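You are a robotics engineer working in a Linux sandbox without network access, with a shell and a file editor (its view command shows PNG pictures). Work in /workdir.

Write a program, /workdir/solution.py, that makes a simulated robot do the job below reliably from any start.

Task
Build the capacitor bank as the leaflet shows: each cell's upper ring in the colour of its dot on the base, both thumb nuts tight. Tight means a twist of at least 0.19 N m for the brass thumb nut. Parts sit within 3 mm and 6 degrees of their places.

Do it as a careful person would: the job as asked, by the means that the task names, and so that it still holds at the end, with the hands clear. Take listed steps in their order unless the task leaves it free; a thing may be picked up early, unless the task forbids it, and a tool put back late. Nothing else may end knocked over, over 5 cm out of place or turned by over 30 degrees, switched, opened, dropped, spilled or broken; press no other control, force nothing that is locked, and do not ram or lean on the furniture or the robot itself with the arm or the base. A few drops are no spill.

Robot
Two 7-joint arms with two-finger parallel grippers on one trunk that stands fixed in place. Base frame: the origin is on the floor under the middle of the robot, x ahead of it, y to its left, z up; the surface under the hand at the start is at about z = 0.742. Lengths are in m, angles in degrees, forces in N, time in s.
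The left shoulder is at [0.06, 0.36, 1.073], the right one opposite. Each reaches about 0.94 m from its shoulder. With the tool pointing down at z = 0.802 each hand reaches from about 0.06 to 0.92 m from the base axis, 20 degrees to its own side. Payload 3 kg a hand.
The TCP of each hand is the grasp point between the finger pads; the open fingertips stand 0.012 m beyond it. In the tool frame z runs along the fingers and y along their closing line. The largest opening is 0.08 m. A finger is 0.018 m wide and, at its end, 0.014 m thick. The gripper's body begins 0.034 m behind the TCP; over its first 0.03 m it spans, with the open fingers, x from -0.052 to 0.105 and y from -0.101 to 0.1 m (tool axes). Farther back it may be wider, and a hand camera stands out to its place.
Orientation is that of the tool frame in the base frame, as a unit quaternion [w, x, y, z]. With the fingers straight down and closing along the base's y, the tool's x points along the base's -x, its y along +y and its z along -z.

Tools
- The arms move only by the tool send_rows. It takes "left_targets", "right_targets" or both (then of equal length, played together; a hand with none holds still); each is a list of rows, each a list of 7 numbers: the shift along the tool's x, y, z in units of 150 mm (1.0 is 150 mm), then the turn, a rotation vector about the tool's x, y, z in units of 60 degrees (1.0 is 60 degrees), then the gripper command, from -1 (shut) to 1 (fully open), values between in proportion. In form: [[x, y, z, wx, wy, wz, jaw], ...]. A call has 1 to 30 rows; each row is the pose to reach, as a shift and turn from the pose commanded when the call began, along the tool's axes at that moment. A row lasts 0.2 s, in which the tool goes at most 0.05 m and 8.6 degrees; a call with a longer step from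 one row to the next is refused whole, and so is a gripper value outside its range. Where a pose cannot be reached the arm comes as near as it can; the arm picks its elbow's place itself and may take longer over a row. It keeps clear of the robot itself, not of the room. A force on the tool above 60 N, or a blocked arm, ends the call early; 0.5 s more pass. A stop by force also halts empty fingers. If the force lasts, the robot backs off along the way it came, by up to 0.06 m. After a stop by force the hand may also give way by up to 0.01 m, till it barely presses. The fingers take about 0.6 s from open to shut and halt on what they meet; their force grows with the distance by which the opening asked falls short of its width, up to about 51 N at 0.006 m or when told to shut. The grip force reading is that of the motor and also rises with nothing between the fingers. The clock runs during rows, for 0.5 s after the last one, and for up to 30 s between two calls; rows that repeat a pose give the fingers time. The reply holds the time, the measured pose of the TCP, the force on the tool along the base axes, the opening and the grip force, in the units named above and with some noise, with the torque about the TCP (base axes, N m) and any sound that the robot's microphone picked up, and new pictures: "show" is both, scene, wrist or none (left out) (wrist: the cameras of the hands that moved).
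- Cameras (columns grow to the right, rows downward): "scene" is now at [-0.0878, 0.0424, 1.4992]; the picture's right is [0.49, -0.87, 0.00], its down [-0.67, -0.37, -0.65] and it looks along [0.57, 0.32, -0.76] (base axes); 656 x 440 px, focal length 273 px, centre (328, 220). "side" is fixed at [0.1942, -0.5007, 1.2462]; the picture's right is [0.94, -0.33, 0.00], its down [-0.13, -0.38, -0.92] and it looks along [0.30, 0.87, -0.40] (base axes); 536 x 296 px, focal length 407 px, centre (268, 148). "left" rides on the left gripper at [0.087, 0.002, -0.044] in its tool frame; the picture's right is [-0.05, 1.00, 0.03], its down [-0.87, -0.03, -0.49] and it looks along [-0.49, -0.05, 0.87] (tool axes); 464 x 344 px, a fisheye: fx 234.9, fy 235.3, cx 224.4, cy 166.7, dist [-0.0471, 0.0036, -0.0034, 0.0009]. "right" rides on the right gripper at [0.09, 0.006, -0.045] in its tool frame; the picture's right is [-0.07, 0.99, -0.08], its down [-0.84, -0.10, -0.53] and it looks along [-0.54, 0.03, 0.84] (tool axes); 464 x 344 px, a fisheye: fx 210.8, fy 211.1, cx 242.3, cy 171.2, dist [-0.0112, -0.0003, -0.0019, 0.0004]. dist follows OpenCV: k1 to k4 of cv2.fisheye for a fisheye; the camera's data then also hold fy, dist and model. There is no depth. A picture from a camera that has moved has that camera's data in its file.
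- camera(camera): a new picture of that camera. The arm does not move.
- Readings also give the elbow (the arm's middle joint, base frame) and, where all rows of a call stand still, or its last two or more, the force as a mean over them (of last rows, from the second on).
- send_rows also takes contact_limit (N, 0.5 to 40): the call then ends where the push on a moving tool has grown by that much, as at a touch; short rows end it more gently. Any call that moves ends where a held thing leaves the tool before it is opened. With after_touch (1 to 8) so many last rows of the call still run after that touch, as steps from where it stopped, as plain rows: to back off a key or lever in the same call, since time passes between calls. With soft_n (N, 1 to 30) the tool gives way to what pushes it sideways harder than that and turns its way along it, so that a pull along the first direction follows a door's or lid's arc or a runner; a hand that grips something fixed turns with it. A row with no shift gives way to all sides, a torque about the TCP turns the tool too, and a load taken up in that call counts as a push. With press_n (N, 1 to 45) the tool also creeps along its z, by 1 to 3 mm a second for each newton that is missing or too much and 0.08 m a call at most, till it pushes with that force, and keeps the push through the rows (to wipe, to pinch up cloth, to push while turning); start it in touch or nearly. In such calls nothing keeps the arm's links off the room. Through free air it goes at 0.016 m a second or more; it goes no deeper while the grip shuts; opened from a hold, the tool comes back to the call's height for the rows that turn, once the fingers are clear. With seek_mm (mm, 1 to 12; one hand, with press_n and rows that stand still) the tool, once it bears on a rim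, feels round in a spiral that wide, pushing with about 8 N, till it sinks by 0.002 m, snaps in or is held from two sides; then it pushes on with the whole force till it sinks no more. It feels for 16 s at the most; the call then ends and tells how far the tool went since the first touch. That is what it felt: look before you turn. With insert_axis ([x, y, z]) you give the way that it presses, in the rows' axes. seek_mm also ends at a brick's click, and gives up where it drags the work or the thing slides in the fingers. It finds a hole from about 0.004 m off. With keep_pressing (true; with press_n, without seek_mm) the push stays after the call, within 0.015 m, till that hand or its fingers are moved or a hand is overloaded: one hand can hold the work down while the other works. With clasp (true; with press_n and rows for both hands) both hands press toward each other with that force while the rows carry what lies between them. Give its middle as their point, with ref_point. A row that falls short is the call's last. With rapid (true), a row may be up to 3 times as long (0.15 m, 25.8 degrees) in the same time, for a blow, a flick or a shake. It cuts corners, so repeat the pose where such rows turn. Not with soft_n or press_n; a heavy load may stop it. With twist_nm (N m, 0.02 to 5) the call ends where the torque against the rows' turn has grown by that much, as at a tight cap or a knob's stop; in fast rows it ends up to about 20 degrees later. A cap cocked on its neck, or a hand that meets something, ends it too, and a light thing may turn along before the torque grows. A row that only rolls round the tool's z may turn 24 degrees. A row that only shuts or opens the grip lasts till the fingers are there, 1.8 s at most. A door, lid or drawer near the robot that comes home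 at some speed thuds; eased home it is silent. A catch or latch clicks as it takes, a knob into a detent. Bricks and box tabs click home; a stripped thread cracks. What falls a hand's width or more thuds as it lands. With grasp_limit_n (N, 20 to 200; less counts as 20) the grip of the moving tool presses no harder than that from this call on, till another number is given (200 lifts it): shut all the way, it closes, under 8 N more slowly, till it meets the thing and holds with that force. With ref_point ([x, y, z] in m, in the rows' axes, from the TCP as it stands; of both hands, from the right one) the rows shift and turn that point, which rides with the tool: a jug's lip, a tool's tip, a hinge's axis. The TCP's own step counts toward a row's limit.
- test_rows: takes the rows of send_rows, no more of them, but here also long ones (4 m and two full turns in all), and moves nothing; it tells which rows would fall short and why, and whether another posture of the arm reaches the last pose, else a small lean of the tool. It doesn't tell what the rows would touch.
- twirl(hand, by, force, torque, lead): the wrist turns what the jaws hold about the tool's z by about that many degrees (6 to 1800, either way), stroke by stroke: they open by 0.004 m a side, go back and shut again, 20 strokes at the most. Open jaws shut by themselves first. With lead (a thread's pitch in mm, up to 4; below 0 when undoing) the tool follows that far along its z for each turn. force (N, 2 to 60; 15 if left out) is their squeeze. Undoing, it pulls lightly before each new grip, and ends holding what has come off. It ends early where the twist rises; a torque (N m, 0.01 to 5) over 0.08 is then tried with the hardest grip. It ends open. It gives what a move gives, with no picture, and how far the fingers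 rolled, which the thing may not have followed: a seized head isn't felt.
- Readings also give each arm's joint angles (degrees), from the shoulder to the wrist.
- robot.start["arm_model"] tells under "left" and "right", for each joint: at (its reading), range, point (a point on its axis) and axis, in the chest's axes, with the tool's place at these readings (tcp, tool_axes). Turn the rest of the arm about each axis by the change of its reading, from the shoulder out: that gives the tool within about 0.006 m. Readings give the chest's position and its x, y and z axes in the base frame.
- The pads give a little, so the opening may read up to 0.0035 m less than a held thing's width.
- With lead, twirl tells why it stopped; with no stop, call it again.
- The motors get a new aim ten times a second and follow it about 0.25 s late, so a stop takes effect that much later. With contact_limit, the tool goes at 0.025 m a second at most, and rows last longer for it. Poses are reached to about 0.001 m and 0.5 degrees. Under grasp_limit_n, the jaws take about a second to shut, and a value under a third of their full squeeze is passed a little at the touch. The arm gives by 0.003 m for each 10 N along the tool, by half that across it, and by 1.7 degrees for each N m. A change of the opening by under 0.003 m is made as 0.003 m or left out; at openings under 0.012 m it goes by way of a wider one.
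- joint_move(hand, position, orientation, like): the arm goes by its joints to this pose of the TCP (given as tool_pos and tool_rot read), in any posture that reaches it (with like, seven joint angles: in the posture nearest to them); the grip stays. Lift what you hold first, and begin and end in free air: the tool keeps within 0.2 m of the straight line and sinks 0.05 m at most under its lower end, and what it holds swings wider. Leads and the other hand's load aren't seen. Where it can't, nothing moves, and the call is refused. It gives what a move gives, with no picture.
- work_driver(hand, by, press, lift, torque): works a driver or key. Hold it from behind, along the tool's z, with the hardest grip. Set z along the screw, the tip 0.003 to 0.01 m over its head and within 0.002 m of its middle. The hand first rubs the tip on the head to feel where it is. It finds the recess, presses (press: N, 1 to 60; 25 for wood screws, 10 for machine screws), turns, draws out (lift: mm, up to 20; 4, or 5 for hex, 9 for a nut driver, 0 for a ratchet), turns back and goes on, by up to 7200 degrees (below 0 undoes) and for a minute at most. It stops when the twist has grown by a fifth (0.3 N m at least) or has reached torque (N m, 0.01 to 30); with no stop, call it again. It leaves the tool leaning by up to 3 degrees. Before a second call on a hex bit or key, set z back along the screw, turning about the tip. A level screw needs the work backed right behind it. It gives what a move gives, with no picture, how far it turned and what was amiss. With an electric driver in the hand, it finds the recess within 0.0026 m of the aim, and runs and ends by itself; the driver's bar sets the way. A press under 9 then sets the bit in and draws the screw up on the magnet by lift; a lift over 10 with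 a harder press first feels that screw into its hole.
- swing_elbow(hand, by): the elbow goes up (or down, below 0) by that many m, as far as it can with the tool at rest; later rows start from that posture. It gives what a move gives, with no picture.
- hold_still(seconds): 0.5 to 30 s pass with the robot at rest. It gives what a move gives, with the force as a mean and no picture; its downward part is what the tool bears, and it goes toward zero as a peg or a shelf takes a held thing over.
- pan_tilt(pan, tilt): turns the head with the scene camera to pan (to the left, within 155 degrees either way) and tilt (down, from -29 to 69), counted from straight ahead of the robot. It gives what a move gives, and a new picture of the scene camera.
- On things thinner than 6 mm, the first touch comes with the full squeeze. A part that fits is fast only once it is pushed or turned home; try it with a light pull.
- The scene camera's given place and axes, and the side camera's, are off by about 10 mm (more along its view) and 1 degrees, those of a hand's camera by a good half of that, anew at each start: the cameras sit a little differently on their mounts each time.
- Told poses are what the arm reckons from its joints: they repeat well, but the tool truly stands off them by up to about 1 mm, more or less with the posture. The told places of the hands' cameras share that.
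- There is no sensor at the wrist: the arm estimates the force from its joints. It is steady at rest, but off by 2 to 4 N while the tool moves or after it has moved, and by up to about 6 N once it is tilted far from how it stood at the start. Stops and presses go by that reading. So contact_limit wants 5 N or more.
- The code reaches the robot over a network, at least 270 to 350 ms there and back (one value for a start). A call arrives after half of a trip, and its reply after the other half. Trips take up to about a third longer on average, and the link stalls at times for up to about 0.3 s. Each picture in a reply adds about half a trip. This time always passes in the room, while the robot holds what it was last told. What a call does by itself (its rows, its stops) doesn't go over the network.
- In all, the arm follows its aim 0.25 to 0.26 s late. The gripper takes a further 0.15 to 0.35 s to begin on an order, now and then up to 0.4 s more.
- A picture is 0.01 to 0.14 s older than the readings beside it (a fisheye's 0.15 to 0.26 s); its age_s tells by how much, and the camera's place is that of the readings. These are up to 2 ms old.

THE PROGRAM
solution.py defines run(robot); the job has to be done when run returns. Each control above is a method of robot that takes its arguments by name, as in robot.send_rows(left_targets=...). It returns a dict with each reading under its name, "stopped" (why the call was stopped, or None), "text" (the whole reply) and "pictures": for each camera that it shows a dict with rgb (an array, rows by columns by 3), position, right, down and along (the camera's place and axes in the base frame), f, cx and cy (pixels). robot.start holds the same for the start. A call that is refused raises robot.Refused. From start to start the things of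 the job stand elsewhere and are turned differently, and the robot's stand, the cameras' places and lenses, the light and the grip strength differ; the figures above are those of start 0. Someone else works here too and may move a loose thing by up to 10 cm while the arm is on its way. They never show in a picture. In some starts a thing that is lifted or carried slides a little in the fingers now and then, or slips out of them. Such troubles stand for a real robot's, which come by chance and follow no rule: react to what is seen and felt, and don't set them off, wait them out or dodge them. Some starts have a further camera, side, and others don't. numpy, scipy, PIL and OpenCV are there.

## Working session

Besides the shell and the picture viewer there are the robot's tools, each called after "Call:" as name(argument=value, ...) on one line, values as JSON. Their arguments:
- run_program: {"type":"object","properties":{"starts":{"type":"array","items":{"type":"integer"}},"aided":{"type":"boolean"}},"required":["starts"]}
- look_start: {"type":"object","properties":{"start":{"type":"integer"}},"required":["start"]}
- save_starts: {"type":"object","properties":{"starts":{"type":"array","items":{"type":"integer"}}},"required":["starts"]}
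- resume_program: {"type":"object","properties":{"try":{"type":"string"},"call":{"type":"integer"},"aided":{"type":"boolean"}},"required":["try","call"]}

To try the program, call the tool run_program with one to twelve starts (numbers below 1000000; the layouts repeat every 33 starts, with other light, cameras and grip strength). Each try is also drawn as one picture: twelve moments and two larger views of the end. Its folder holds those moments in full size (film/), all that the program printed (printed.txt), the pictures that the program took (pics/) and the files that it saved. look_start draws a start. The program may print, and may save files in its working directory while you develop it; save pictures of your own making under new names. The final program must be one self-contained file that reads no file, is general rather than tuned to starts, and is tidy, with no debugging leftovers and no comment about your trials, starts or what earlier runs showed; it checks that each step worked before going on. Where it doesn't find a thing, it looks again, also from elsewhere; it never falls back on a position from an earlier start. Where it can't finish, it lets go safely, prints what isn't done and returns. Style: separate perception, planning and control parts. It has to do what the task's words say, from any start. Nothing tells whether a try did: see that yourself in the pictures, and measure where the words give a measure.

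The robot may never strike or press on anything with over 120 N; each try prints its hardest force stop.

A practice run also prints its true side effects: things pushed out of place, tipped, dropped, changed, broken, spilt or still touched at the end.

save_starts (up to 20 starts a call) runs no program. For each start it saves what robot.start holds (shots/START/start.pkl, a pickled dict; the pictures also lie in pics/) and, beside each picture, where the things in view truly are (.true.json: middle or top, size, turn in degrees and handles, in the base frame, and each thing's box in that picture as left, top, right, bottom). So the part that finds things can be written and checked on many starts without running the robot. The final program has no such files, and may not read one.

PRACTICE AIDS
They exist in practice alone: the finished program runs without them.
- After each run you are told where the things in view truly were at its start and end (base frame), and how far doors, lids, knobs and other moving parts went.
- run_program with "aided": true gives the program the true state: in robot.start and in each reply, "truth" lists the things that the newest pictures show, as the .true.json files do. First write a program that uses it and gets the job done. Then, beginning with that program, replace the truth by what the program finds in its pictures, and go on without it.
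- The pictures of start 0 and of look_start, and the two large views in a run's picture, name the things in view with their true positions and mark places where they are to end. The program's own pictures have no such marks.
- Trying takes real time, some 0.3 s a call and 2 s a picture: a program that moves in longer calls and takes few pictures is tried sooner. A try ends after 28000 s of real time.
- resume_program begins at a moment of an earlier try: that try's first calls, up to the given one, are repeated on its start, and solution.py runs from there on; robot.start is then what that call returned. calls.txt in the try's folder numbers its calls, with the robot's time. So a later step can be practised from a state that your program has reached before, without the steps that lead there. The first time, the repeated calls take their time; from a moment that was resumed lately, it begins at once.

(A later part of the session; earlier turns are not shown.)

Call:
run_program(starts=[193,209,231,265,299,334,368,405,439,474,508,544])

```text
start 193: the program ran to its end; ended at 1934 s after 875 calls; force stops 0; side effects: none; picture: runs/033_start193/film.png
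truly, at the start (base frame, m): blue cell middle [0.642, 0.312, 0.762], turned -11.0 degrees; blue cell middle [0.738, 0.289, 0.789], turned -150.0 degrees; blue cell middle [0.809, 0.364, 0.789], turned 44.0 degrees; blue cell middle [0.759, 0.463, 0.762], turned -141.0 degrees; blue cell middle [0.891, 0.07, 0.762], turned -132.0 degrees; blue cell middle [0.887, 0.295, 0.789], turned 104.0 degrees; copper link middle [0.639, -0.186, 0.76], turned 94.0 degrees; copper link middle [0.686, -0.19, 0.76], turned -62.0 degrees; copper link middle [0.736, -0.187, 0.76], turned 105.0 degrees; copper link middle [0.788, -0.172, 0.76], turned -82.0 degrees; copper link middle [0.836, -0.172, 0.76], turned -67.0 degrees; cell frame middle [0.699, 0.076, 0.749], turned -100.0 degrees; clamp bar middle [0.637, 0.095, 0.748], turned -98.0 degrees; red terminal post middle [0.878, -0.271, 0.756], turned -67.0 degrees; black terminal post middle [0.77, -0.298, 0.756], turned -99.0 degrees; brass thumb nut middle [0.617, -0.267, 0.751], turned -132.0 degrees
truly, at the end (base frame, m): blue cell middle [0.783, 0.005, 0.8], turned 165.0 degrees; blue cell middle [0.796, 0.134, 0.8], turned -25.0 degrees; blue cell middle [0.787, 0.048, 0.8], turned 67.0 degrees; blue cell middle [0.791, 0.091, 0.8], turned 174.0 degrees; blue cell middle [0.799, 0.176, 0.8], turned -125.0 degrees; blue cell middle [0.778, -0.038, 0.8], turned 57.0 degrees; copper link middle [0.797, 0.156, 0.762], turned -96.0 degrees; copper link middle [0.788, 0.069, 0.762], turned -95.0 degrees; copper link middle [0.78, -0.016, 0.762], turned 84.0 degrees; copper link middle [0.793, 0.112, 0.838], turned 83.0 degrees; copper link middle [0.785, 0.027, 0.838], turned 84.0 degrees; cell frame middle [0.789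, 0.069, 0.78], turned -96.0 degrees; clamp bar middle [0.787, 0.07, 0.845], turned -96.0 degrees; red terminal post middle [0.799, 0.177, 0.846], turned -39.0 degrees; black terminal post middle [0.778, -0.038, 0.846], turned 77.0 degrees; brass thumb nut middle [0.774, -0.076, 0.857], turned -156.0 degrees
left hand: link to lower link 2
left hand: link to lower link 1
right hand: link to lower link 3
left hand: cell to a free spot
left hand: frame to cell frame
left hand: cell to cell 5
left hand: cell to a free spot
right hand: cell to cell 3
left hand: cell to cell 2
left hand: cell to cell 4
left hand: cell to cell 6
left hand: cell to cell 1
right hand: link to upper link 2
right hand: link to a free spot
left hand: link to upper link 1
right hand: black post to black post
right hand: red post to red post
left hand: bar to clamp bar
right hand: nut to right thumb nut
right hand: nut to a free spot
left hand: nut to left thumb nut
right hand: turning the right thumb nut
left hand: turning the left thumb nut
tight: the twist reads 0.51 N m, the bank turned 0 degrees
right hand: turning the right thumb nut
tight: the twist reads 0.31 N m, the bank turned 0 degrees
the bank is built

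start 209: the program ran to its end; ended at 1621 s after 718 calls; force stops 0; side effects: bank link3 on the floor; picture: runs/033_start209/film.png
truly, at the start (base frame, m): blue cell middle [0.319, 0.464, 0.758], turned 111.0 degrees; blue cell middle [0.454, 0.5, 0.785], turned 134.0 degrees; blue cell middle [0.518, 0.587, 0.785], turned 148.0 degrees; blue cell middle [0.639, 0.329, 0.758], turned -24.0 degrees; blue cell middle [0.308, 0.554, 0.758], turned 122.0 degrees; blue cell middle [0.608, 0.525, 0.785], turned -137.0 degrees; copper link middle [0.482, -0.043, 0.756], turned -73.0 degrees; copper link middle [0.533, -0.02, 0.756], turned 105.0 degrees; copper link middle [0.588, -0.01, 0.756], turned -46.0 degrees; copper link middle [0.639, 0.013, 0.756], turned -50.0 degrees; copper link middle [0.681, 0.03, 0.756], turned -55.0 degrees; cell frame middle [0.436, 0.185, 0.744], turned 96.0 degrees; clamp bar middle [0.372, 0.134, 0.743], turned 97.0 degrees; red terminal post middle [0.541, -0.103, 0.751], turned 32.0 degrees; black terminal post middle [0.846, -0.062, 0.751], turned 50.0 degrees; brass thumb nut middle [0.763, -0.116, 0.746], turned -24.0 degrees
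truly, at the end (base frame, m): blue cell middle [0.548, 0.258, 0.797], turned -35.0 degrees; blue cell middle [0.579, 0.124, 0.797], turned -103.0 degrees; blue cell middle [0.538, 0.302, 0.797], turned 149.0 degrees; blue cell middle [0.527, 0.346, 0.797], turned -31.0 degrees; blue cell middle [0.568, 0.169, 0.797], turned 149.0 degrees; blue cell middle [0.558, 0.213, 0.797], turned -115.0 degrees; copper link middle [0.573, 0.146, 0.757], turned -77.0 degrees; copper link middle [0.532, 0.324, 0.757], turned -76.0 degrees; copper link middle [0.553, 0.235, 0.757], turned -77.0 degrees; copper link middle [0.322, -0.35, 0.002], turned -141.0 degrees; copper link middle [0.563, 0.191, 0.837], turned -77.0 degrees; cell frame middle [0.553, 0.235, 0.776], turned 103.0 degrees; clamp bar middle [0.372, 0.134, 0.743], turned 97.0 degrees; red terminal post middle [0.541, -0.103, 0.751], turned 32.0 degrees; black terminal post middle [0.846, -0.062, 0.751], turned 50.0 degrees; brass thumb nut middle [0.763, -0.116, 0.746], turned -24.0 degrees
left hand: link to lower link 2
left hand: link to lower link 3
left hand: link to lower link 1
left hand: cell to a free spot
left hand: frame to cell frame
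left hand: cell to cell 3
right hand: cell to cell 1
left hand: cell to a free spot
right hand: cell to cell 5
left hand: cell to cell 4
left hand: cell to cell 2
left hand: cell to cell 6
right hand: link to upper link 2
trouble: the upper link 2 is not to be seen in its place
left hand: link to upper link 2
giving up: no link is to be found
not done: upper link 1, red post, black post, clamp bar, left thumb nut, right thumb nut, tightening the left thumb nut, tightening the right thumb nut

start 231: the program ran to its end; ended at 1769 s after 836 calls; force stops 0; side effects: none; picture: runs/033_start231/film.png
truly, at the start (base frame, m): blue cell middle [0.35, 0.741, 0.76], turned -99.0 degrees; blue cell middle [0.43, 0.646, 0.787], turned 152.0 degrees; blue cell middle [0.512, 0.713, 0.787], turned -89.0 degrees; blue cell middle [0.305, 0.663, 0.76], turned 112.0 degrees; blue cell middle [0.711, 0.793, 0.76], turned -157.0 degrees; blue cell middle [0.581, 0.634, 0.787], turned 38.0 degrees; copper link middle [0.42, 0.099, 0.759], turned -55.0 degrees; copper link middle [0.477, 0.114, 0.759], turned 104.0 degrees; copper link middle [0.526, 0.129, 0.759], turned 122.0 degrees; copper link middle [0.575, 0.153, 0.759], turned -77.0 degrees; copper link middle [0.627, 0.171, 0.759], turned -76.0 degrees; cell frame middle [0.466, 0.425, 0.747], turned -79.0 degrees; clamp bar middle [0.373, 0.404, 0.746], turned -82.0 degrees; red terminal post middle [0.704, 0.137, 0.753], turned -123.0 degrees; black terminal post middle [0.556, 0.038, 0.753], turned 2.0 degrees; brass thumb nut middle [0.729, 0.009, 0.749], turned 135.0 degrees
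truly, at the end (base frame, m): blue cell middle [0.552, 0.512, 0.798], turned 35.0 degrees; blue cell middle [0.559, 0.469, 0.798], turned 122.0 degrees; blue cell middle [0.574, 0.382, 0.799], turned -124.0 degrees; blue cell middle [0.581, 0.338, 0.799], turned 40.0 degrees; blue cell middle [0.566, 0.425, 0.799], turned 38.0 degrees; blue cell middle [0.588, 0.295, 0.799], turned 36.0 degrees; copper link middle [0.555, 0.491, 0.76], turned 99.0 degrees; copper link middle [0.562, 0.446, 0.837], turned -81.0 degrees; copper link middle [0.57, 0.403, 0.76], turned -80.0 degrees; copper link middle [0.584, 0.316, 0.76], turned -81.0 degrees; copper link middle [0.577, 0.36, 0.837], turned 98.0 degrees; cell frame middle [0.57, 0.403, 0.778], turned -81.0 degrees; clamp bar middle [0.569, 0.403, 0.845], turned -81.0 degrees; red terminal post middle [0.551, 0.512, 0.846], turned -142.0 degrees; black terminal post middle [0.588, 0.295, 0.846], turned -8.0 degrees; brass thumb nut middle [0.546, 0.551, 0.855], turned -60.0 degrees
left hand: link to lower link 2
left hand: link to lower link 3
left hand: link to lower link 1
left hand: frame to cell frame
left hand: cell to cell 5
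left hand: cell to a free spot
left hand: cell to cell 3
left hand: cell to a free spot
left hand: cell to cell 1
left hand: cell to cell 2
left hand: cell to cell 4
left hand: cell to cell 6
left hand: link to upper link 1
left hand: link to upper link 2
left hand: black post to black post
left hand: red post to red post
left hand: bar to clamp bar
left hand: nut to right thumb nut
trouble: the nut is not where it was
left hand: nut to right thumb nut
left hand: nut to a free spot
left hand: nut to left thumb nut
left hand: turning the right thumb nut
left hand: turning the left thumb nut
tight: the twist reads 0.46 N m, the bank turned 0 degrees
left hand: turning the right thumb nut
tight: the twist reads 0.32 N m, the bank turned -0 degrees
the bank is built

start 265: the program ran to its end; ended at 2033 s after 922 calls; force stops 0; side effects: none; picture: runs/033_start265/film.png
truly, at the start (base frame, m): blue cell middle [0.833, 0.329, 0.747], turned -127.0 degrees; blue cell middle [0.59, 0.248, 0.771], turned 171.0 degrees; blue cell middle [0.651, 0.322, 0.771], turned 172.0 degrees; blue cell middle [0.608, 0.421, 0.747], turned -142.0 degrees; blue cell middle [0.72, 0.421, 0.747], turned 130.0 degrees; blue cell middle [0.726, 0.263, 0.771], turned 14.0 degrees; copper link middle [0.443, -0.171, 0.747], turned -104.0 degrees; copper link middle [0.488, -0.185, 0.747], turned -104.0 degrees; copper link middle [0.534, -0.201, 0.747], turned 81.0 degrees; copper link middle [0.586, -0.21, 0.747], turned -82.0 degrees; copper link middle [0.626, -0.22, 0.747], turned 97.0 degrees; cell frame middle [0.481, 0.064, 0.735], turned 73.0 degrees; clamp bar middle [0.546, 0.04, 0.734], turned 79.0 degrees; red terminal post middle [0.698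, -0.058, 0.741], turned -80.0 degrees; black terminal post middle [0.717, -0.271, 0.741], turned 12.0 degrees; brass thumb nut middle [0.452, -0.302, 0.736], turned -117.0 degrees
truly, at the end (base frame, m): blue cell middle [0.617, -0.059, 0.782], turned 29.0 degrees; blue cell middle [0.656, 0.054, 0.781], turned -31.0 degrees; blue cell middle [0.63, -0.021, 0.782], turned 98.0 degrees; blue cell middle [0.642, 0.017, 0.781], turned 39.0 degrees; blue cell middle [0.668, 0.092, 0.781], turned -175.0 degrees; blue cell middle [0.604, -0.096, 0.782], turned 135.0 degrees; copper link middle [0.61, -0.077, 0.746], turned -109.0 degrees; copper link middle [0.662, 0.074, 0.746], turned -109.0 degrees; copper link middle [0.636, -0.002, 0.746], turned 71.0 degrees; copper link middle [0.649, 0.036, 0.817], turned -110.0 degrees; copper link middle [0.623, -0.039, 0.817], turned 71.0 degrees; cell frame middle [0.636, -0.002, 0.763], turned 71.0 degrees; clamp bar middle [0.635, -0.001, 0.823], turned 71.0 degrees; red terminal post middle [0.669, 0.092, 0.824], turned 92.0 degrees; black terminal post middle [0.604, -0.096, 0.824], turned -80.0 degrees; brass thumb nut middle [0.68, 0.126, 0.833], turned 141.0 degrees
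right hand: link to lower link 2
right hand: link to lower link 1
left hand: link to lower link 3
left hand: frame to cell frame
left hand: bar to a free spot
left hand: cell to a free spot
left hand: cell to cell 5
left hand: cell to a free spot
left hand: cell to cell 3
left hand: cell to a free spot
left hand: cell to a free spot
right hand: cell to cell 1
right hand: cell to cell 2
left hand: cell to cell 4
left hand: cell to cell 6
right hand: link to upper link 1
right hand: link to upper link 2
right hand: black post to black post
right hand: red post to red post
right hand: bar to clamp bar
right hand: nut to right thumb nut
right hand: nut to left thumb nut
right hand: turning the right thumb nut
right hand: turning the left thumb nut
trouble: the left thumb nut is not where it was
left hand: turning the left thumb nut
trouble: the left thumb nut is not where it was
left hand: turning the left thumb nut
trouble: the hand was stopped at the nut: stopped in row 1 (left hand): the held thing left the tool; the commanded pose is now the measured one
left hand: turning the left thumb nut
tight: the twist reads 0.48 N m, the bank turned 0 degrees
left hand: turning the right thumb nut
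tight: the twist reads 0.35 N m, the bank turned 1 degrees
the bank is built

start 299: the program ran to its end; ended at 1951 s after 893 calls; force stops 0; side effects: none; picture: runs/033_start299/film.png
truly, at the start (base frame, m): blue cell middle [0.748, 0.158, 0.755], turned -118.0 degrees; blue cell middle [0.629, 0.38, 0.779], turned -121.0 degrees; blue cell middle [0.722, 0.396, 0.779], turned 174.0 degrees; blue cell middle [0.528, 0.344, 0.755], turned 127.0 degrees; blue cell middle [0.748, 0.019, 0.755], turned -8.0 degrees; blue cell middle [0.74, 0.303, 0.779], turned 149.0 degrees; copper link middle [0.483, -0.152, 0.757], turned 82.0 degrees; copper link middle [0.536, -0.163, 0.757], turned 87.0 degrees; copper link middle [0.573, -0.181, 0.757], turned 77.0 degrees; copper link middle [0.62, -0.19, 0.757], turned -94.0 degrees; copper link middle [0.669, -0.204, 0.757], turned 89.0 degrees; cell frame middle [0.537, 0.066, 0.743], turned -108.0 degrees; clamp bar middle [0.448, 0.09, 0.743], turned 78.0 degrees; red terminal post middle [0.752, -0.297, 0.75], turned -44.0 degrees; black terminal post middle [0.51, -0.292, 0.75], turned 128.0 degrees; brass thumb nut middle [0.418, -0.145, 0.745], turned -151.0 degrees
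truly, at the end (base frame, m): blue cell middle [0.649, 0.063, 0.79], turned -172.0 degrees; blue cell middle [0.64, 0.024, 0.79], turned 111.0 degrees; blue cell middle [0.623, -0.052, 0.79], turned 67.0 degrees; blue cell middle [0.632, -0.014, 0.79], turned 28.0 degrees; blue cell middle [0.667, 0.139, 0.789], turned -150.0 degrees; blue cell middle [0.659, 0.101, 0.789], turned 156.0 degrees; copper link middle [0.627, -0.033, 0.755], turned 77.0 degrees; copper link middle [0.636, 0.006, 0.824], turned 76.0 degrees; copper link middle [0.653, 0.082, 0.824], turned 75.0 degrees; copper link middle [0.663, 0.12, 0.755], turned -103.0 degrees; copper link middle [0.645, 0.044, 0.755], turned 77.0 degrees; cell frame middle [0.645, 0.043, 0.772], turned -103.0 degrees; clamp bar middle [0.644, 0.044, 0.831], turned 77.0 degrees; red terminal post middle [0.667, 0.139, 0.831], turned -148.0 degrees; black terminal post middle [0.622, -0.052, 0.832], turned 16.0 degrees; brass thumb nut middle [0.675, 0.174, 0.84], turned 142.0 degrees
right hand: link to lower link 2
right hand: link to lower link 1
left hand: link to lower link 3
left hand: frame to cell frame
left hand: cell to cell 3
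left hand: cell to a free spot
left hand: cell to cell 5
left hand: cell to a free spot
right hand: cell to cell 1
trouble: the bank is not where it was
trouble: the bank is not where it was
right hand: cell to cell 1
left hand: cell to cell 2
left hand: cell to cell 4
left hand: cell to cell 6
left hand: link to upper link 2
right hand: link to upper link 1
right hand: red post to red post
right hand: black post to black post
left hand: bar to clamp bar
left hand: nut to left thumb nut
left hand: nut to right thumb nut
left hand: turning the right thumb nut
left hand: turning the left thumb nut
tight: the twist reads 0.45 N m, the bank turned 0 degrees
left hand: turning the right thumb nut
tight: the twist reads 0.26 N m, the bank turned 1 degrees
the bank is built

start 334: the program ran to its end; ended at 1576 s after 716 calls; force stops 0; side effects: none; picture: runs/033_start334/film.png
truly, at the start (base frame, m): blue cell middle [0.525, 0.438, 0.756], turned 45.0 degrees; blue cell middle [0.546, 0.273, 0.782], turned -158.0 degrees; blue cell middle [0.616, 0.348, 0.782], turned -18.0 degrees; blue cell middle [0.706, 0.439, 0.756], turned 48.0 degrees; blue cell middle [0.456, 0.334, 0.756], turned 173.0 degrees; blue cell middle [0.693, 0.28, 0.782], turned 173.0 degrees; copper link middle [0.4, -0.187, 0.755], turned 80.0 degrees; copper link middle [0.462, -0.189, 0.755], turned -103.0 degrees; copper link middle [0.513, -0.198, 0.755], turned -88.0 degrees; copper link middle [0.573, -0.2, 0.755], turned -130.0 degrees; copper link middle [0.624, -0.207, 0.755], turned 77.0 degrees; cell frame middle [0.488, 0.053, 0.743], turned -99.0 degrees; clamp bar middle [0.41, 0.07, 0.742], turned -105.0 degrees; red terminal post middle [0.689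, -0.381, 0.749], turned 103.0 degrees; black terminal post middle [0.712, -0.225, 0.749], turned 81.0 degrees; brass thumb nut middle [0.4, -0.308, 0.745], turned 106.0 degrees
truly, at the end (base frame, m): blue cell middle [0.584, -0.022, 0.794], turned 36.0 degrees; blue cell middle [0.58, -0.065, 0.794], turned -28.0 degrees; blue cell middle [0.597, 0.108, 0.793], turned -19.0 degrees; blue cell middle [0.593, 0.064, 0.794], turned 171.0 degrees; blue cell middle [0.601, 0.15, 0.793], turned -165.0 degrees; blue cell middle [0.588, 0.022, 0.794], turned 178.0 degrees; copper link middle [0.586, 0.001, 0.832], turned 84.0 degrees; copper link middle [0.595, 0.086, 0.831], turned -95.0 degrees; copper link middle [0.591, 0.043, 0.756], turned -96.0 degrees; copper link middle [0.582, -0.043, 0.756], turned -95.0 degrees; copper link middle [0.599, 0.129, 0.756], turned 84.0 degrees; cell frame middle [0.59, 0.043, 0.774], turned -96.0 degrees; clamp bar middle [0.59, 0.043, 0.839], turned -96.0 degrees; red terminal post middle [0.601, 0.151, 0.84], turned -174.0 degrees; black terminal post middle [0.579, -0.065, 0.84], turned 165.0 degrees; brass thumb nut middle [0.604, 0.188, 0.849], turned 169.0 degrees
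left hand: link to lower link 2
left hand: link to lower link 3
right hand: link to lower link 1
right hand: frame to cell frame
left hand: cell to cell 5
left hand: cell to cell 1
left hand: cell to cell 3
left hand: cell to cell 4
left hand: cell to cell 2
left hand: cell to cell 6
left hand: link to upper link 2
left hand: link to upper link 1
right hand: red post to red post
right hand: black post to black post
right hand: bar to clamp bar
right hand: nut to right thumb nut
left hand: nut to left thumb nut
left hand: turning the right thumb nut
left hand: turning the left thumb nut
tight: the twist reads 0.48 N m, the bank turned 0 degrees
left hand: turning the right thumb nut
tight: the twist reads 0.55 N m, the bank turned -0 degrees
the bank is built

start 368: the program ran to its end; ended at 2116 s after 972 calls; force stops 0; side effects: none; picture: runs/033_start368/film.png
truly, at the start (base frame, m): blue cell middle [0.647, 0.252, 0.762], turned -166.0 degrees; blue cell middle [0.499, 0.375, 0.787], turned -95.0 degrees; blue cell middle [0.581, 0.429, 0.787], turned -170.0 degrees; blue cell middle [0.737, 0.347, 0.762], turned 117.0 degrees; blue cell middle [0.626, 0.535, 0.762], turned 138.0 degrees; blue cell middle [0.637, 0.349, 0.787], turned 10.0 degrees; copper link middle [0.372, -0.098, 0.762], turned -67.0 degrees; copper link middle [0.423, -0.109, 0.762], turned -80.0 degrees; copper link middle [0.479, -0.107, 0.762], turned -98.0 degrees; copper link middle [0.529, -0.108, 0.762], turned 77.0 degrees; copper link middle [0.575, -0.118, 0.762], turned 65.0 degrees; cell frame middle [0.424, 0.148, 0.749], turned -96.0 degrees; clamp bar middle [0.344, 0.122, 0.749], turned -99.0 degrees; red terminal post middle [0.303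, -0.11, 0.756], turned -162.0 degrees; black terminal post middle [0.474, -0.266, 0.756], turned 77.0 degrees; brass thumb nut middle [0.395, -0.252, 0.751], turned -158.0 degrees
truly, at the end (base frame, m): blue cell middle [0.554, 0.14, 0.798], turned -4.0 degrees; blue cell middle [0.558, 0.099, 0.798], turned 9.0 degrees; blue cell middle [0.566, 0.017, 0.798], turned -47.0 degrees; blue cell middle [0.547, 0.222, 0.798], turned -43.0 degrees; blue cell middle [0.562, 0.058, 0.798], turned 65.0 degrees; blue cell middle [0.55, 0.181, 0.798], turned 107.0 degrees; copper link middle [0.564, 0.039, 0.762], turned -85.0 degrees; copper link middle [0.552, 0.16, 0.834], turned -86.0 degrees; copper link middle [0.556, 0.12, 0.762], turned -85.0 degrees; copper link middle [0.548, 0.202, 0.762], turned 95.0 degrees; copper link middle [0.56, 0.079, 0.834], turned 96.0 degrees; cell frame middle [0.556, 0.12, 0.779], turned -85.0 degrees; clamp bar middle [0.555, 0.121, 0.841], turned -85.0 degrees; red terminal post middle [0.546, 0.223, 0.842], turned 42.0 degrees; black terminal post middle [0.566, 0.018, 0.842], turned -79.0 degrees; brass thumb nut middle [0.569, -0.018, 0.851], turned 124.0 degrees
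left hand: link to lower link 2
left hand: link to lower link 3
right hand: link to lower link 1
right hand: frame to cell frame
left hand: cell to cell 1
left hand: cell to a free spot
left hand: cell to cell 3
left hand: cell to cell 4
left hand: cell to cell 2
left hand: cell to cell 6
left hand: cell to a free spot
left hand: cell to cell 5
left hand: link to upper link 1
left hand: link to upper link 2
left hand: black post to black post
left hand: red post to red post
left hand: bar to clamp bar
left hand: nut to right thumb nut
right hand: nut to left thumb nut
trouble: the nut has slipped
right hand: nut to left thumb nut
trouble: the left thumb nut is not to be seen in its place
right hand: nut to a free spot
right hand: nut to left thumb nut
right hand: turning the right thumb nut
right hand: turning the left thumb nut
tight: the twist reads 0.29 N m, the bank turned -0 degrees
right hand: turning the right thumb nut
tight: the twist reads 0.31 N m, the bank turned 0 degrees
the bank is built

start 405: the program ran to its end; ended at 1747 s after 842 calls; force stops 0; side effects: none; picture: runs/033_start405/film.png
truly, at the start (base frame, m): blue cell middle [0.62, 0.714, 0.752], turned 28.0 degrees; blue cell middle [0.529, 0.543, 0.778], turned -128.0 degrees; blue cell middle [0.602, 0.617, 0.778], turned -23.0 degrees; blue cell middle [0.506, 0.68, 0.752], turned -79.0 degrees; blue cell middle [0.761, 0.665, 0.752], turned 86.0 degrees; blue cell middle [0.678, 0.546, 0.778], turned 113.0 degrees; copper link middle [0.568, 0.074, 0.751], turned 87.0 degrees; copper link middle [0.626, 0.071, 0.751], turned -80.0 degrees; copper link middle [0.681, 0.06, 0.751], turned -116.0 degrees; copper link middle [0.727, 0.049, 0.751],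 turned 68.0 degrees; copper link middle [0.785, 0.041, 0.751], turned -86.0 degrees; cell frame middle [0.578, 0.329, 0.738], turned 101.0 degrees; clamp bar middle [0.498, 0.305, 0.738], turned -86.0 degrees; red terminal post middle [0.834, -0.031, 0.745], turned -71.0 degrees; black terminal post middle [0.632, 0.141, 0.745], turned -59.0 degrees; brass thumb nut middle [0.538, -0.068, 0.741], turned -28.0 degrees
truly, at the end (base frame, m): blue cell middle [0.645, 0.424, 0.789], turned -46.0 degrees; blue cell middle [0.684, 0.211, 0.79], turned -10.0 degrees; blue cell middle [0.653, 0.381, 0.789], turned -39.0 degrees; blue cell middle [0.661, 0.338, 0.789], turned 21.0 degrees; blue cell middle [0.676, 0.253, 0.789], turned 58.0 degrees; blue cell middle [0.669, 0.296, 0.789], turned 73.0 degrees; copper link middle [0.657, 0.36, 0.827], turned 98.0 degrees; copper link middle [0.649, 0.403, 0.751], turned 100.0 degrees; copper link middle [0.665, 0.317, 0.751], turned -80.0 degrees; copper link middle [0.673, 0.275, 0.828], turned 99.0 degrees; copper link middle [0.68, 0.232, 0.751], turned -80.0 degrees; cell frame middle [0.665, 0.317, 0.769], turned 100.0 degrees; clamp bar middle [0.663, 0.317, 0.835], turned -80.0 degrees; red terminal post middle [0.645, 0.424, 0.836], turned 146.0 degrees; black terminal post middle [0.684, 0.211, 0.836], turned -81.0 degrees; brass thumb nut middle [0.691, 0.173, 0.846], turned -55.0 degrees
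left hand: link to lower link 2
left hand: link to lower link 3
left hand: link to lower link 1
left hand: frame to cell frame
left hand: cell to a free spot
left hand: cell to cell 1
left hand: cell to a free spot
left hand: cell to cell 5
left hand: cell to a free spot
left hand: cell to cell 3
left hand: cell to cell 4
left hand: cell to cell 2
left hand: cell to cell 6
left hand: link to upper link 2
left hand: link to upper link 1
left hand: black post to black post
left hand: red post to red post
left hand: bar to clamp bar
left hand: nut to left thumb nut
left hand: nut to right thumb nut
left hand: turning the right thumb nut
left hand: turning the left thumb nut
tight: the twist reads 0.47 N m, the bank turned 0 degrees
left hand: turning the right thumb nut
tight: the twist reads 0.43 N m, the bank turned 0 degrees
the bank is built

start 439: the program ran to its end; ended at 1764 s after 820 calls; force stops 0; side effects: none; picture: runs/033_start439/film.png
truly, at the start (base frame, m): blue cell middle [0.781, 0.321, 0.755], turned -150.0 degrees; blue cell middle [0.624, 0.442, 0.781], turned 2.0 degrees; blue cell middle [0.707, 0.499, 0.781], turned 136.0 degrees; blue cell middle [0.508, 0.416, 0.755], turned 160.0 degrees; blue cell middle [0.506, 0.539, 0.755], turned 100.0 degrees; blue cell middle [0.768, 0.417, 0.781], turned 139.0 degrees; copper link middle [0.569, -0.039, 0.754], turned -94.0 degrees; copper link middle [0.623, -0.036, 0.754], turned -104.0 degrees; copper link middle [0.671, -0.034, 0.754], turned -102.0 degrees; copper link middle [0.728, -0.034, 0.754], turned -105.0 degrees; copper link middle [0.771, -0.027, 0.754], turned -111.0 degrees; cell frame middle [0.611, 0.187, 0.742], turned -81.0 degrees; clamp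 bar middle [0.532, 0.202, 0.742], turned -76.0 degrees; red terminal post middle [0.772, 0.192, 0.749], turned 64.0 degrees; black terminal post middle [0.767, -0.142, 0.749], turned 177.0 degrees; brass thumb nut middle [0.638, -0.12, 0.744], turned 135.0 degrees
truly, at the end (base frame, m): blue cell middle [0.701, 0.305, 0.792], turned -147.0 degrees; blue cell middle [0.703, 0.262, 0.792], turned -139.0 degrees; blue cell middle [0.707, 0.177, 0.792], turned -3.0 degrees; blue cell middle [0.705, 0.22, 0.792], turned -146.0 degrees; blue cell middle [0.709, 0.134, 0.792], turned 155.0 degrees; blue cell middle [0.71, 0.091, 0.792], turned -90.0 degrees; copper link middle [0.706, 0.198, 0.755], turned -87.0 degrees; copper link middle [0.709, 0.112, 0.755], turned -88.0 degrees; copper link middle [0.702, 0.283, 0.755], turned 92.0 degrees; copper link middle [0.708, 0.155, 0.83], turned 91.0 degrees; copper link middle [0.704, 0.242, 0.83], turned -88.0 degrees; cell frame middle [0.706, 0.198, 0.773], turned -88.0 degrees; clamp bar middle [0.704, 0.198, 0.837], turned -88.0 degrees; red terminal post middle [0.701, 0.305, 0.838], turned -98.0 degrees; black terminal post middle [0.71, 0.092, 0.838], turned 125.0 degrees; brass thumb nut middle [0.699, 0.341, 0.847], turned 29.0 degrees
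left hand: link to lower link 2
left hand: link to lower link 3
left hand: link to lower link 1
left hand: frame to cell frame
left hand: cell to a free spot
right hand: cell to cell 3
left hand: cell to a free spot
right hand: cell to cell 5
left hand: cell to a free spot
left hand: cell to cell 1
left hand: cell to cell 2
left hand: cell to cell 4
left hand: cell to cell 6
left hand: link to upper link 2
right hand: link to a free spot
left hand: link to upper link 1
right hand: black post to black post
left hand: red post to red post
left hand: bar to clamp bar
left hand: nut to left thumb nut
left hand: nut to right thumb nut
left hand: turning the right thumb nut
left hand: turning the left thumb nut
tight: the twist reads 0.47 N m, the bank turned 0 degrees
left hand: turning the right thumb nut
tight: the twist reads 0.36 N m, the bank turned -0 degrees
the bank is built

start 474: the program ran to its end; ended at 1771 s after 791 calls; force stops 0; side effects: none; picture: runs/033_start474/film.png
truly, at the start (base frame, m): blue cell middle [0.812, 0.265, 0.761], turned -63.0 degrees; blue cell middle [0.526, 0.304, 0.788], turned -160.0 degrees; blue cell middle [0.606, 0.371, 0.788], turned -110.0 degrees; blue cell middle [0.714, 0.064, 0.761], turned 152.0 degrees; blue cell middle [0.801, 0.34, 0.761], turned -99.0 degrees; blue cell middle [0.674, 0.292, 0.788], turned 35.0 degrees; copper link middle [0.415, -0.212, 0.761], turned 72.0 degrees; copper link middle [0.467, -0.22, 0.761], turned 53.0 degrees; copper link middle [0.514, -0.226, 0.761], turned 72.0 degrees; copper link middle [0.572, -0.232, 0.761], turned -126.0 degrees; copper link middle [0.621, -0.241, 0.761], turned -126.0 degrees; cell frame middle [0.516, 0.016, 0.748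], turned -100.0 degrees; clamp bar middle [0.439, 0.039, 0.748], turned -96.0 degrees; red terminal post middle [0.535, -0.325, 0.755], turned 136.0 degrees; black terminal post middle [0.685, -0.074, 0.755], turned -112.0 degrees; brass thumb nut middle [0.696, -0.149, 0.75], turned 106.0 degrees
truly, at the end (base frame, m): blue cell middle [0.623, 0.058, 0.799], turned 134.0 degrees; blue cell middle [0.63, 0.1, 0.799], turned 6.0 degrees; blue cell middle [0.605, -0.072, 0.799], turned -178.0 degrees; blue cell middle [0.635, 0.144, 0.799], turned -127.0 degrees; blue cell middle [0.611, -0.029, 0.799], turned 173.0 degrees; blue cell middle [0.617, 0.015, 0.799], turned 26.0 degrees; copper link middle [0.608, -0.051, 0.761], turned 82.0 degrees; copper link middle [0.615, -0.007, 0.838], turned 82.0 degrees; copper link middle [0.626, 0.079, 0.838], turned 80.0 degrees; copper link middle [0.632, 0.122, 0.761], turned -98.0 degrees; copper link middle [0.62, 0.036, 0.761], turned -97.0 degrees; cell frame middle [0.62, 0.036, 0.779], turned -98.0 degrees; clamp bar middle [0.619, 0.036, 0.845], turned -98.0 degrees; red terminal post middle [0.635, 0.144, 0.846], turned 6.0 degrees; black terminal post middle [0.605, -0.072, 0.846], turned 98.0 degrees; brass thumb nut middle [0.64, 0.181, 0.855], turned -84.0 degrees
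right hand: link to lower link 2
right hand: link to lower link 1
left hand: link to lower link 3
left hand: frame to cell frame
left hand: cell to cell 5
left hand: cell to a free spot
right hand: cell to cell 3
right hand: cell to a free spot
right hand: cell to cell 1
right hand: cell to cell 2
left hand: cell to cell 4
left hand: cell to cell 6
left hand: link to upper link 2
left hand: link to upper link 1
left hand: red post to red post
left hand: black post to black post
left hand: bar to clamp bar
left hand: nut to right thumb nut
right hand: nut to left thumb nut
right hand: turning the right thumb nut
right hand: turning the left thumb nut
tight: the twist reads 0.48 N m, the bank turned 0 degrees
right hand: turning the right thumb nut
tight: the twist reads 0.44 N m, the bank turned 0 degrees
the bank is built

start 508: the program ran to its end; ended at 1884 s after 848 calls; force stops 0; side effects: none; picture: runs/033_start508/film.png
truly, at the start (base frame, m): blue cell middle [0.946, 0.377, 0.752], turned -51.0 degrees; blue cell middle [0.575, 0.312, 0.777], turned 37.0 degrees; blue cell middle [0.656, 0.37, 0.777], turned -142.0 degrees; blue cell middle [0.749, 0.009, 0.752], turned 133.0 degrees; blue cell middle [0.653, 0.491, 0.752], turned 177.0 degrees; blue cell middle [0.717, 0.291, 0.777], turned 165.0 degrees; copper link middle [0.439, -0.128, 0.752], turned 71.0 degrees; copper link middle [0.485, -0.128, 0.752], turned 82.0 degrees; copper link middle [0.535, -0.139, 0.752], turned -115.0 degrees; copper link middle [0.579, -0.141, 0.752], turned -93.0 degrees; copper link middle [0.628, -0.152, 0.752], turned 94.0 degrees; cell frame middle [0.564, 0.105, 0.739], turned -97.0 degrees; clamp bar middle [0.473, 0.139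, 0.739], turned -99.0 degrees; red terminal post middle [0.692, -0.141, 0.746], turned -80.0 degrees; black terminal post middle [0.795, -0.234, 0.746], turned -92.0 degrees; brass thumb nut middle [0.439, -0.201, 0.741], turned 163.0 degrees
truly, at the end (base frame, m): blue cell middle [0.671, 0.19, 0.788], turned 178.0 degrees; blue cell middle [0.668, 0.149, 0.788], turned 159.0 degrees; blue cell middle [0.66, 0.066, 0.788], turned 172.0 degrees; blue cell middle [0.655, 0.024, 0.788], turned 36.0 degrees; blue cell middle [0.663, 0.108, 0.788], turned 54.0 degrees; blue cell middle [0.652, -0.018, 0.788], turned -73.0 degrees; copper link middle [0.669, 0.169, 0.751], turned 85.0 degrees; copper link middle [0.653, 0.003, 0.752], turned 85.0 degrees; copper link middle [0.665, 0.128, 0.825], turned -97.0 degrees; copper link middle [0.658, 0.046, 0.825], turned -96.0 degrees; copper link middle [0.661, 0.087, 0.752], turned 85.0 degrees; cell frame middle [0.662, 0.087, 0.769], turned -95.0 degrees; clamp bar middle [0.66, 0.086, 0.832], turned -96.0 degrees; red terminal post middle [0.671, 0.19, 0.832], turned 118.0 degrees; black terminal post middle [0.652, -0.017, 0.833], turned 75.0 degrees; brass thumb nut middle [0.648, -0.054, 0.842], turned -179.0 degrees
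right hand: link to lower link 2
right hand: link to lower link 1
left hand: link to lower link 3
left hand: frame to cell frame
left hand: cell to a free spot
left hand: cell to cell 5
left hand: cell to a free spot
left hand: cell to cell 1
left hand: cell to a free spot
left hand: cell to cell 3
left hand: cell to cell 2
left hand: cell to cell 4
left hand: cell to cell 6
left hand: link to upper link 1
left hand: link to upper link 2
left hand: red post to red post
right hand: black post to black post
right hand: bar to clamp bar
right hand: nut to right thumb nut
right hand: nut to a free spot
left hand: nut to left thumb nut
left hand: turning the right thumb nut
left hand: turning the left thumb nut
tight: the twist reads 0.42 N m, the bank turned 0 degrees
left hand: turning the right thumb nut
tight: the twist reads 0.47 N m, the bank turned -0 degrees
the bank is built

start 544: the program ran to its end; ended at 1824 s after 876 calls; force stops 0; side effects: none; picture: runs/033_start544/film.png
truly, at the start (base frame, m): blue cell middle [0.7, 0.596, 0.768], turned -170.0 degrees; blue cell middle [0.579, 0.447, 0.795], turned 55.0 degrees; blue cell middle [0.665, 0.509, 0.795], turned -50.0 degrees; blue cell middle [0.915, 0.474, 0.768], turned 2.0 degrees; blue cell middle [0.502, 0.389, 0.768], turned 47.0 degrees; blue cell middle [0.73, 0.424, 0.795], turned 143.0 degrees; copper link middle [0.612, -0.068, 0.766], turned -116.0 degrees; copper link middle [0.665, -0.071, 0.766], turned 75.0 degrees; copper link middle [0.715, -0.074, 0.766], turned 87.0 degrees; copper link middle [0.761, -0.077, 0.766], turned -105.0 degrees; copper link middle [0.81, -0.079, 0.766], turned 95.0 degrees; cell frame middle [0.619, 0.192, 0.754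], turned -85.0 degrees; clamp bar middle [0.547, 0.136, 0.754], turned -88.0 degrees; red terminal post middle [0.835, 0.156, 0.761], turned -139.0 degrees; black terminal post middle [0.697, -0.187, 0.761], turned -139.0 degrees; brass thumb nut middle [0.541, -0.086, 0.756], turned -138.0 degrees
truly, at the end (base frame, m): blue cell middle [0.727, 0.136, 0.807], turned -162.0 degrees; blue cell middle [0.709, 0.268, 0.807], turned -4.0 degrees; blue cell middle [0.722, 0.18, 0.807], turned -73.0 degrees; blue cell middle [0.703, 0.312, 0.807], turned 171.0 degrees; blue cell middle [0.715, 0.224, 0.807], turned 49.0 degrees; blue cell middle [0.734, 0.092, 0.807], turned -89.0 degrees; copper link middle [0.718, 0.202, 0.768], turned -82.0 degrees; copper link middle [0.73, 0.114, 0.768], turned 98.0 degrees; copper link middle [0.706, 0.29, 0.768], turned -82.0 degrees; copper link middle [0.712, 0.247, 0.846], turned -81.0 degrees; copper link middle [0.725, 0.159, 0.846], turned 98.0 degrees; cell frame middle [0.718, 0.202, 0.786], turned 98.0 degrees; clamp bar middle [0.717, 0.202, 0.853], turned -82.0 degrees; red terminal post middle [0.703, 0.312, 0.854], turned 35.0 degrees; black terminal post middle [0.733, 0.092, 0.855], turned -93.0 degrees; brass thumb nut middle [0.698, 0.352, 0.864], turned 138.0 degrees
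left hand: link to lower link 2
left hand: link to lower link 3
left hand: link to lower link 1
left hand: frame to cell frame
trouble: the frame has slipped
left hand: cell to cell 3
left hand: cell to a free spot
left hand: cell to cell 5
left hand: cell to a free spot
left hand: cell to cell 1
left hand: cell to cell 2
left hand: cell to cell 4
trouble: the cell 4 does not sit right
left hand: cell to cell 6
right hand: link to upper link 2
right hand: link to a free spot
left hand: link to upper link 1
left hand: black post to black post
left hand: red post to red post
left hand: bar to clamp bar
left hand: nut to left thumb nut
left hand: nut to right thumb nut
left hand: turning the right thumb nut
left hand: turning the left thumb nut
tight: the twist reads 0.39 N m, the bank turned -0 degrees
left hand: turning the right thumb nut
tight: the twist reads 0.21 N m, the bank turned -0 degrees
the bank is built
```

```bash
cd /workdir; python3 dev/final.py >/dev/null && cmp v/final.py solution.py && echo "solution.py is the clean build"; ls runs/033_start209; ls runs/033_start209/pics | wc -l; ls runs/033_start209/pics | head -5; ls runs/033_start209/film; cat runs/033_start209/pics/$(ls runs/033_start209/pics | grep json | sed -n 100p)
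```

```text
solution.py is the clean build
calls.txt
film
film.png
pics
printed.txt
solution.py
466
000_left.json
000_left.png
000_right.json
000_right.png
000_scene.json
00_0s.png
01_34s.png
02_70s.png
03_137s.png
04_215s.png
05_335s.png
06_516s.png
07_733s.png
08_973s.png
09_1213s.png
10_1418s.png
11_1621s.png
{"position": [0.5462, 0.4685, 0.9915], "right": [-0.6665, 0.7446, -0.0385], "down": [0.6117, 0.5755, 0.5427], "along": [0.4262, 0.338, -0.8391], "f": 224.8, "cx": 237.3, "cy": 178.0, "fy": 225.2, "dist": [-0.0236, -0.0005, -0.0044, 0.0013], "model": "fisheye", "age_s": 0.196}
```

View /workdir/runs/033_start209/film.png

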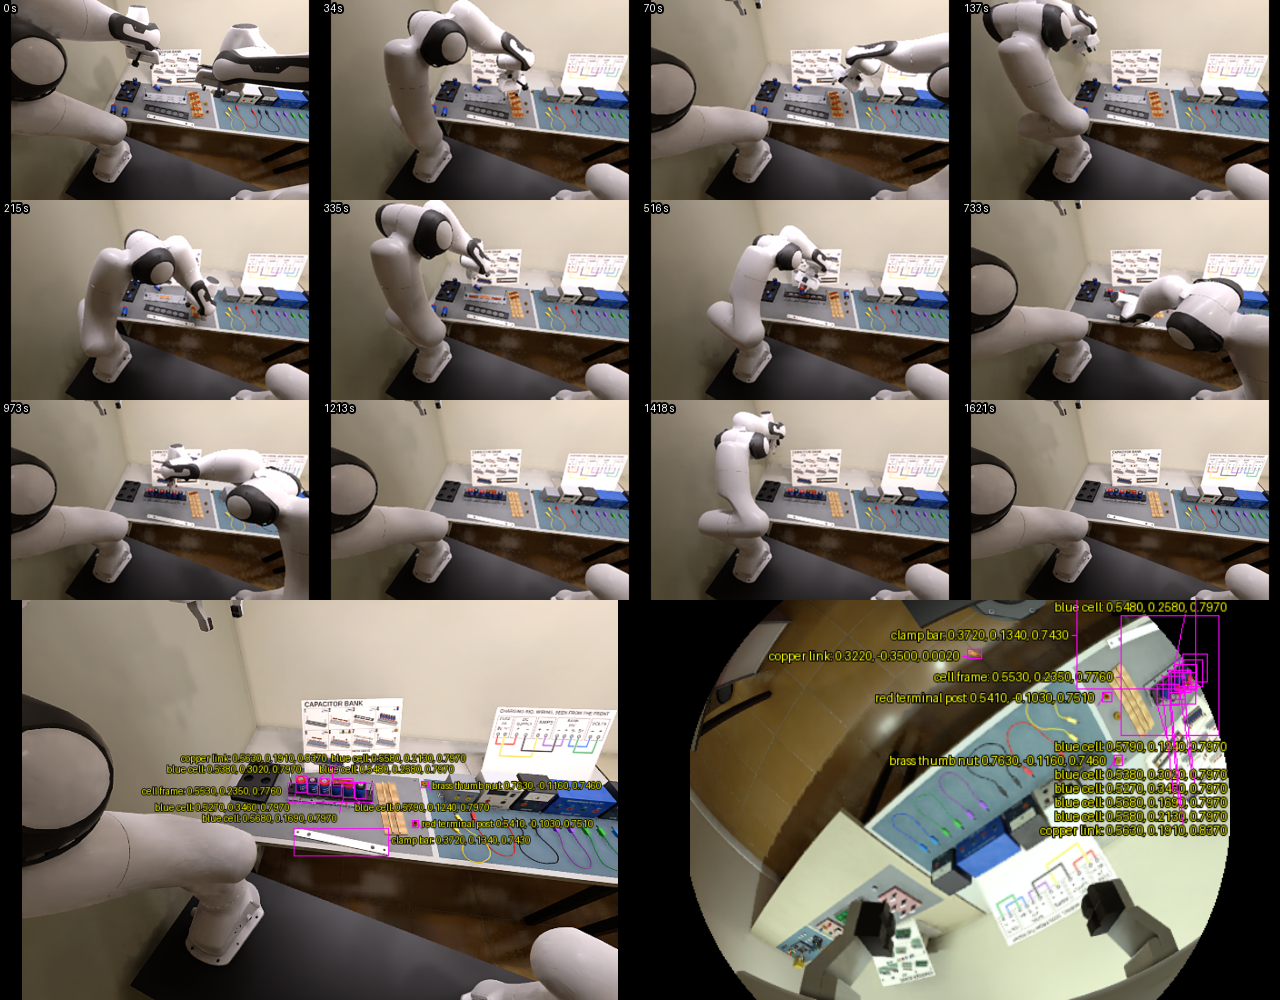

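```bash
cd /workdir && ls -l --time-style=full-iso runs/033_*/printed.txt | awk '{print $6,$7,$9}'; awk '$2>915 && $2<1010' runs/033_start209/calls.txt | paste - - - ; grep -n camera runs/033_start209/calls.txt | awk '{n++} $2>915 && $2<1010 {printf "%d:%s ", n, $2}'; echo; ls runs/033_start209/pics | grep png | sed -n 118,150p | tr '\n' ' '; cat dev/mont.py
```

```text
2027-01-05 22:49:24.795617403 runs/033_start193/printed.txt
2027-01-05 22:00:20.085277074 runs/033_start209/printed.txt
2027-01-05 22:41:41.474867220 runs/033_start231/printed.txt
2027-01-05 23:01:27.195401673 runs/033_start265/printed.txt
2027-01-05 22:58:15.963997314 runs/033_start299/printed.txt
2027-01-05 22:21:59.038751627 runs/033_start334/printed.txt
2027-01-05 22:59:11.826111869 runs/033_start368/printed.txt
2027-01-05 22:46:01.845392717 runs/033_start405/printed.txt
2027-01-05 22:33:39.901361423 runs/033_start439/printed.txt
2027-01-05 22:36:08.557367693 runs/033_start474/printed.txt
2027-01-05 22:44:35.991273864 runs/033_start508/printed.txt
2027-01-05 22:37:04.691875350 runs/033_start544/printed.txt
356 917.3 s joint_move	357 917.6 s camera	358 923.3 s send_rows
359 923.7 s camera	360 925.9 s send_rows	361 930.0 s send_rows
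362 930.4 s camera	363 932.6 s send_rows	364 935.3 s send_rows
365 937.5 s joint_move	366 939.6 s send_rows	367 939.9 s camera
368 941.8 s joint_move	369 942.9 s send_rows	370 943.4 s camera
371 949.5 s joint_move	372 953.6 s joint_move	373 955.9 s send_rows
374 956.2 s camera	375 962.0 s send_rows	376 962.3 s camera
377 965.4 s send_rows	378 967.2 s send_rows	379 970.3 s send_rows
380 970.7 s camera	381 972.9 s joint_move	382 973.2 s camera
383 976.8 s send_rows	384 977.1 s camera	385 979.0 s send_rows
386 981.5 s send_rows	387 981.8 s camera	388 984.1 s send_rows
389 986.7 s send_rows	390 988.9 s joint_move	391 990.9 s send_rows
392 991.2 s camera	393 993.1 s joint_move	394 994.2 s send_rows
395 994.5 s camera	396 998.0 s send_rows	397 1002.7 s joint_move
398 1004.7 s joint_move	399 1005.8 s send_rows	400 1006.2 s camera
401 1008.6 s joint_move	402 1009.6 s send_rows	
113:917.6 114:923.7 115:930.4 116:939.9 117:943.4 118:956.2 119:962.3 120:970.7 121:973.2 122:977.1 123:981.8 124:991.2 125:994.5 126:1006.2 
407_left.png 410_left.png 415_left.png 418_left.png 422_right.png 424_right.png 428_right.png 431_right.png 433_right.png 436_right.png 441_right.png 444_right.png 449_left.png 452_left.png 455_left.png 458_left.png 462_left.png 464_left.png 468_left.png 470_left.png 472_left.png 475_left.png 480_left.png 483_left.png 486_left.png 489_left.png 492_left.png 496_left.png 499_left.png 502_left.png 505_left.png 508_left.png 511_left.png import sys,cv2,numpy as np,os
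# usage: mont.py out scale cols [rot] files...
out,sc,cols=sys.argv[1],float(sys.argv[2]),int(sys.argv[3]); fs=sys.argv[4:]
rot=False; crop=None
if fs[0]=='rot': rot=True; fs=fs[1:]
if fs[0].startswith('crop'): crop=list(map(int,fs[0][5:].split(','))); fs=fs[1:]
ims=[]
for f in fs:
    im=cv2.imread(f)
    if crop: im=im[crop[1]:crop[3],crop[0]:crop[2]]
    if rot: im=im[::-1,::-1]
    im=cv2.resize(im,None,fx=sc,fy=sc,interpolation=cv2.INTER_CUBIC if sc>=1 else cv2.INTER_AREA).copy()
    cv2.putText(im,os.path.basename(f)[:-4],(4,16),0,0.55,(0,255,255),2); ims.append(im)
H=max(i.shape[0] for i in ims);W=max(i.shape[1] for i in ims)
ims=[cv2.copyMakeBorder(i,0,H-i.shape[0],0,W-i.shape[1],0) for i in ims]
while len(ims)%cols: ims.append(ims[0]*0)
cv2.imwrite(out,np.vstack([np.hstack(ims[i:i+cols]) for i in range(0,len(ims),cols)]))
```

```bash
cd /workdir; cd runs/033_start209/pics && ls 37*.png 38*.png 39*.png 40*.png | tr '\n' ' '; python3 /workdir/dev/mont.py /workdir/v/m.png 0.9 3 $(ls 37*_right.png 38*_right.png 39*_right.png | head -9)
```

```text
371_left.png 373_left.png 377_left.png 379_left.png 381_left.png 385_left.png 390_left.png 393_left.png 396_left.png 398_left.png 402_left.png 404_left.png 407_left.png ls: cannot access '37*_right.png': No such file or directory
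ls: cannot access '38*_right.png': No such file or directory
ls: cannot access '39*_right.png': No such file or directory
Traceback (most recent call last):
  File "/workdir/dev/mont.py", line 5, in <module>
    if fs[0]=='rot': rot=True; fs=fs[1:]
       ~~^^^
IndexError: list index out of range
```

View /workdir/v/m.png

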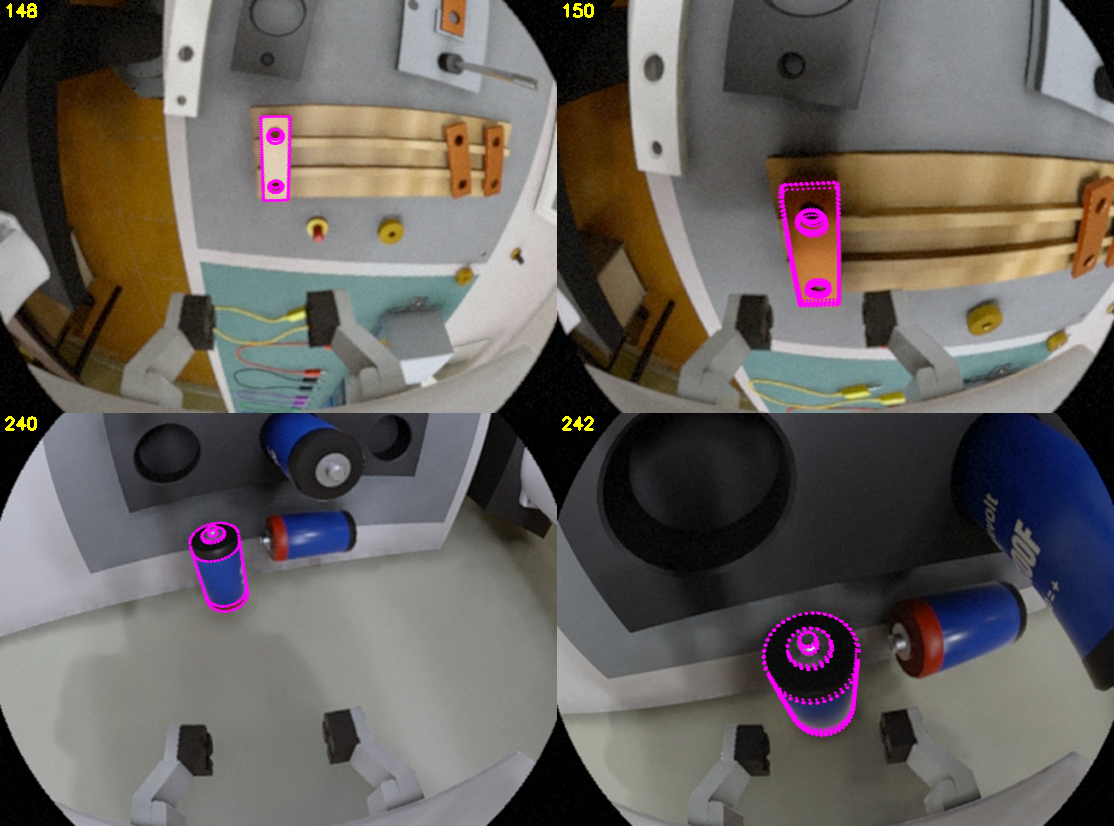

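```bash
cd /workdir/runs/033_start209/pics && python3 /workdir/dev/mont.py /workdir/v/m209.png 0.9 3 422_right.png 424_right.png 428_right.png 431_right.png 433_right.png 436_right.png 441_right.png 444_right.png 449_left.png
```

```text
(no output)
```

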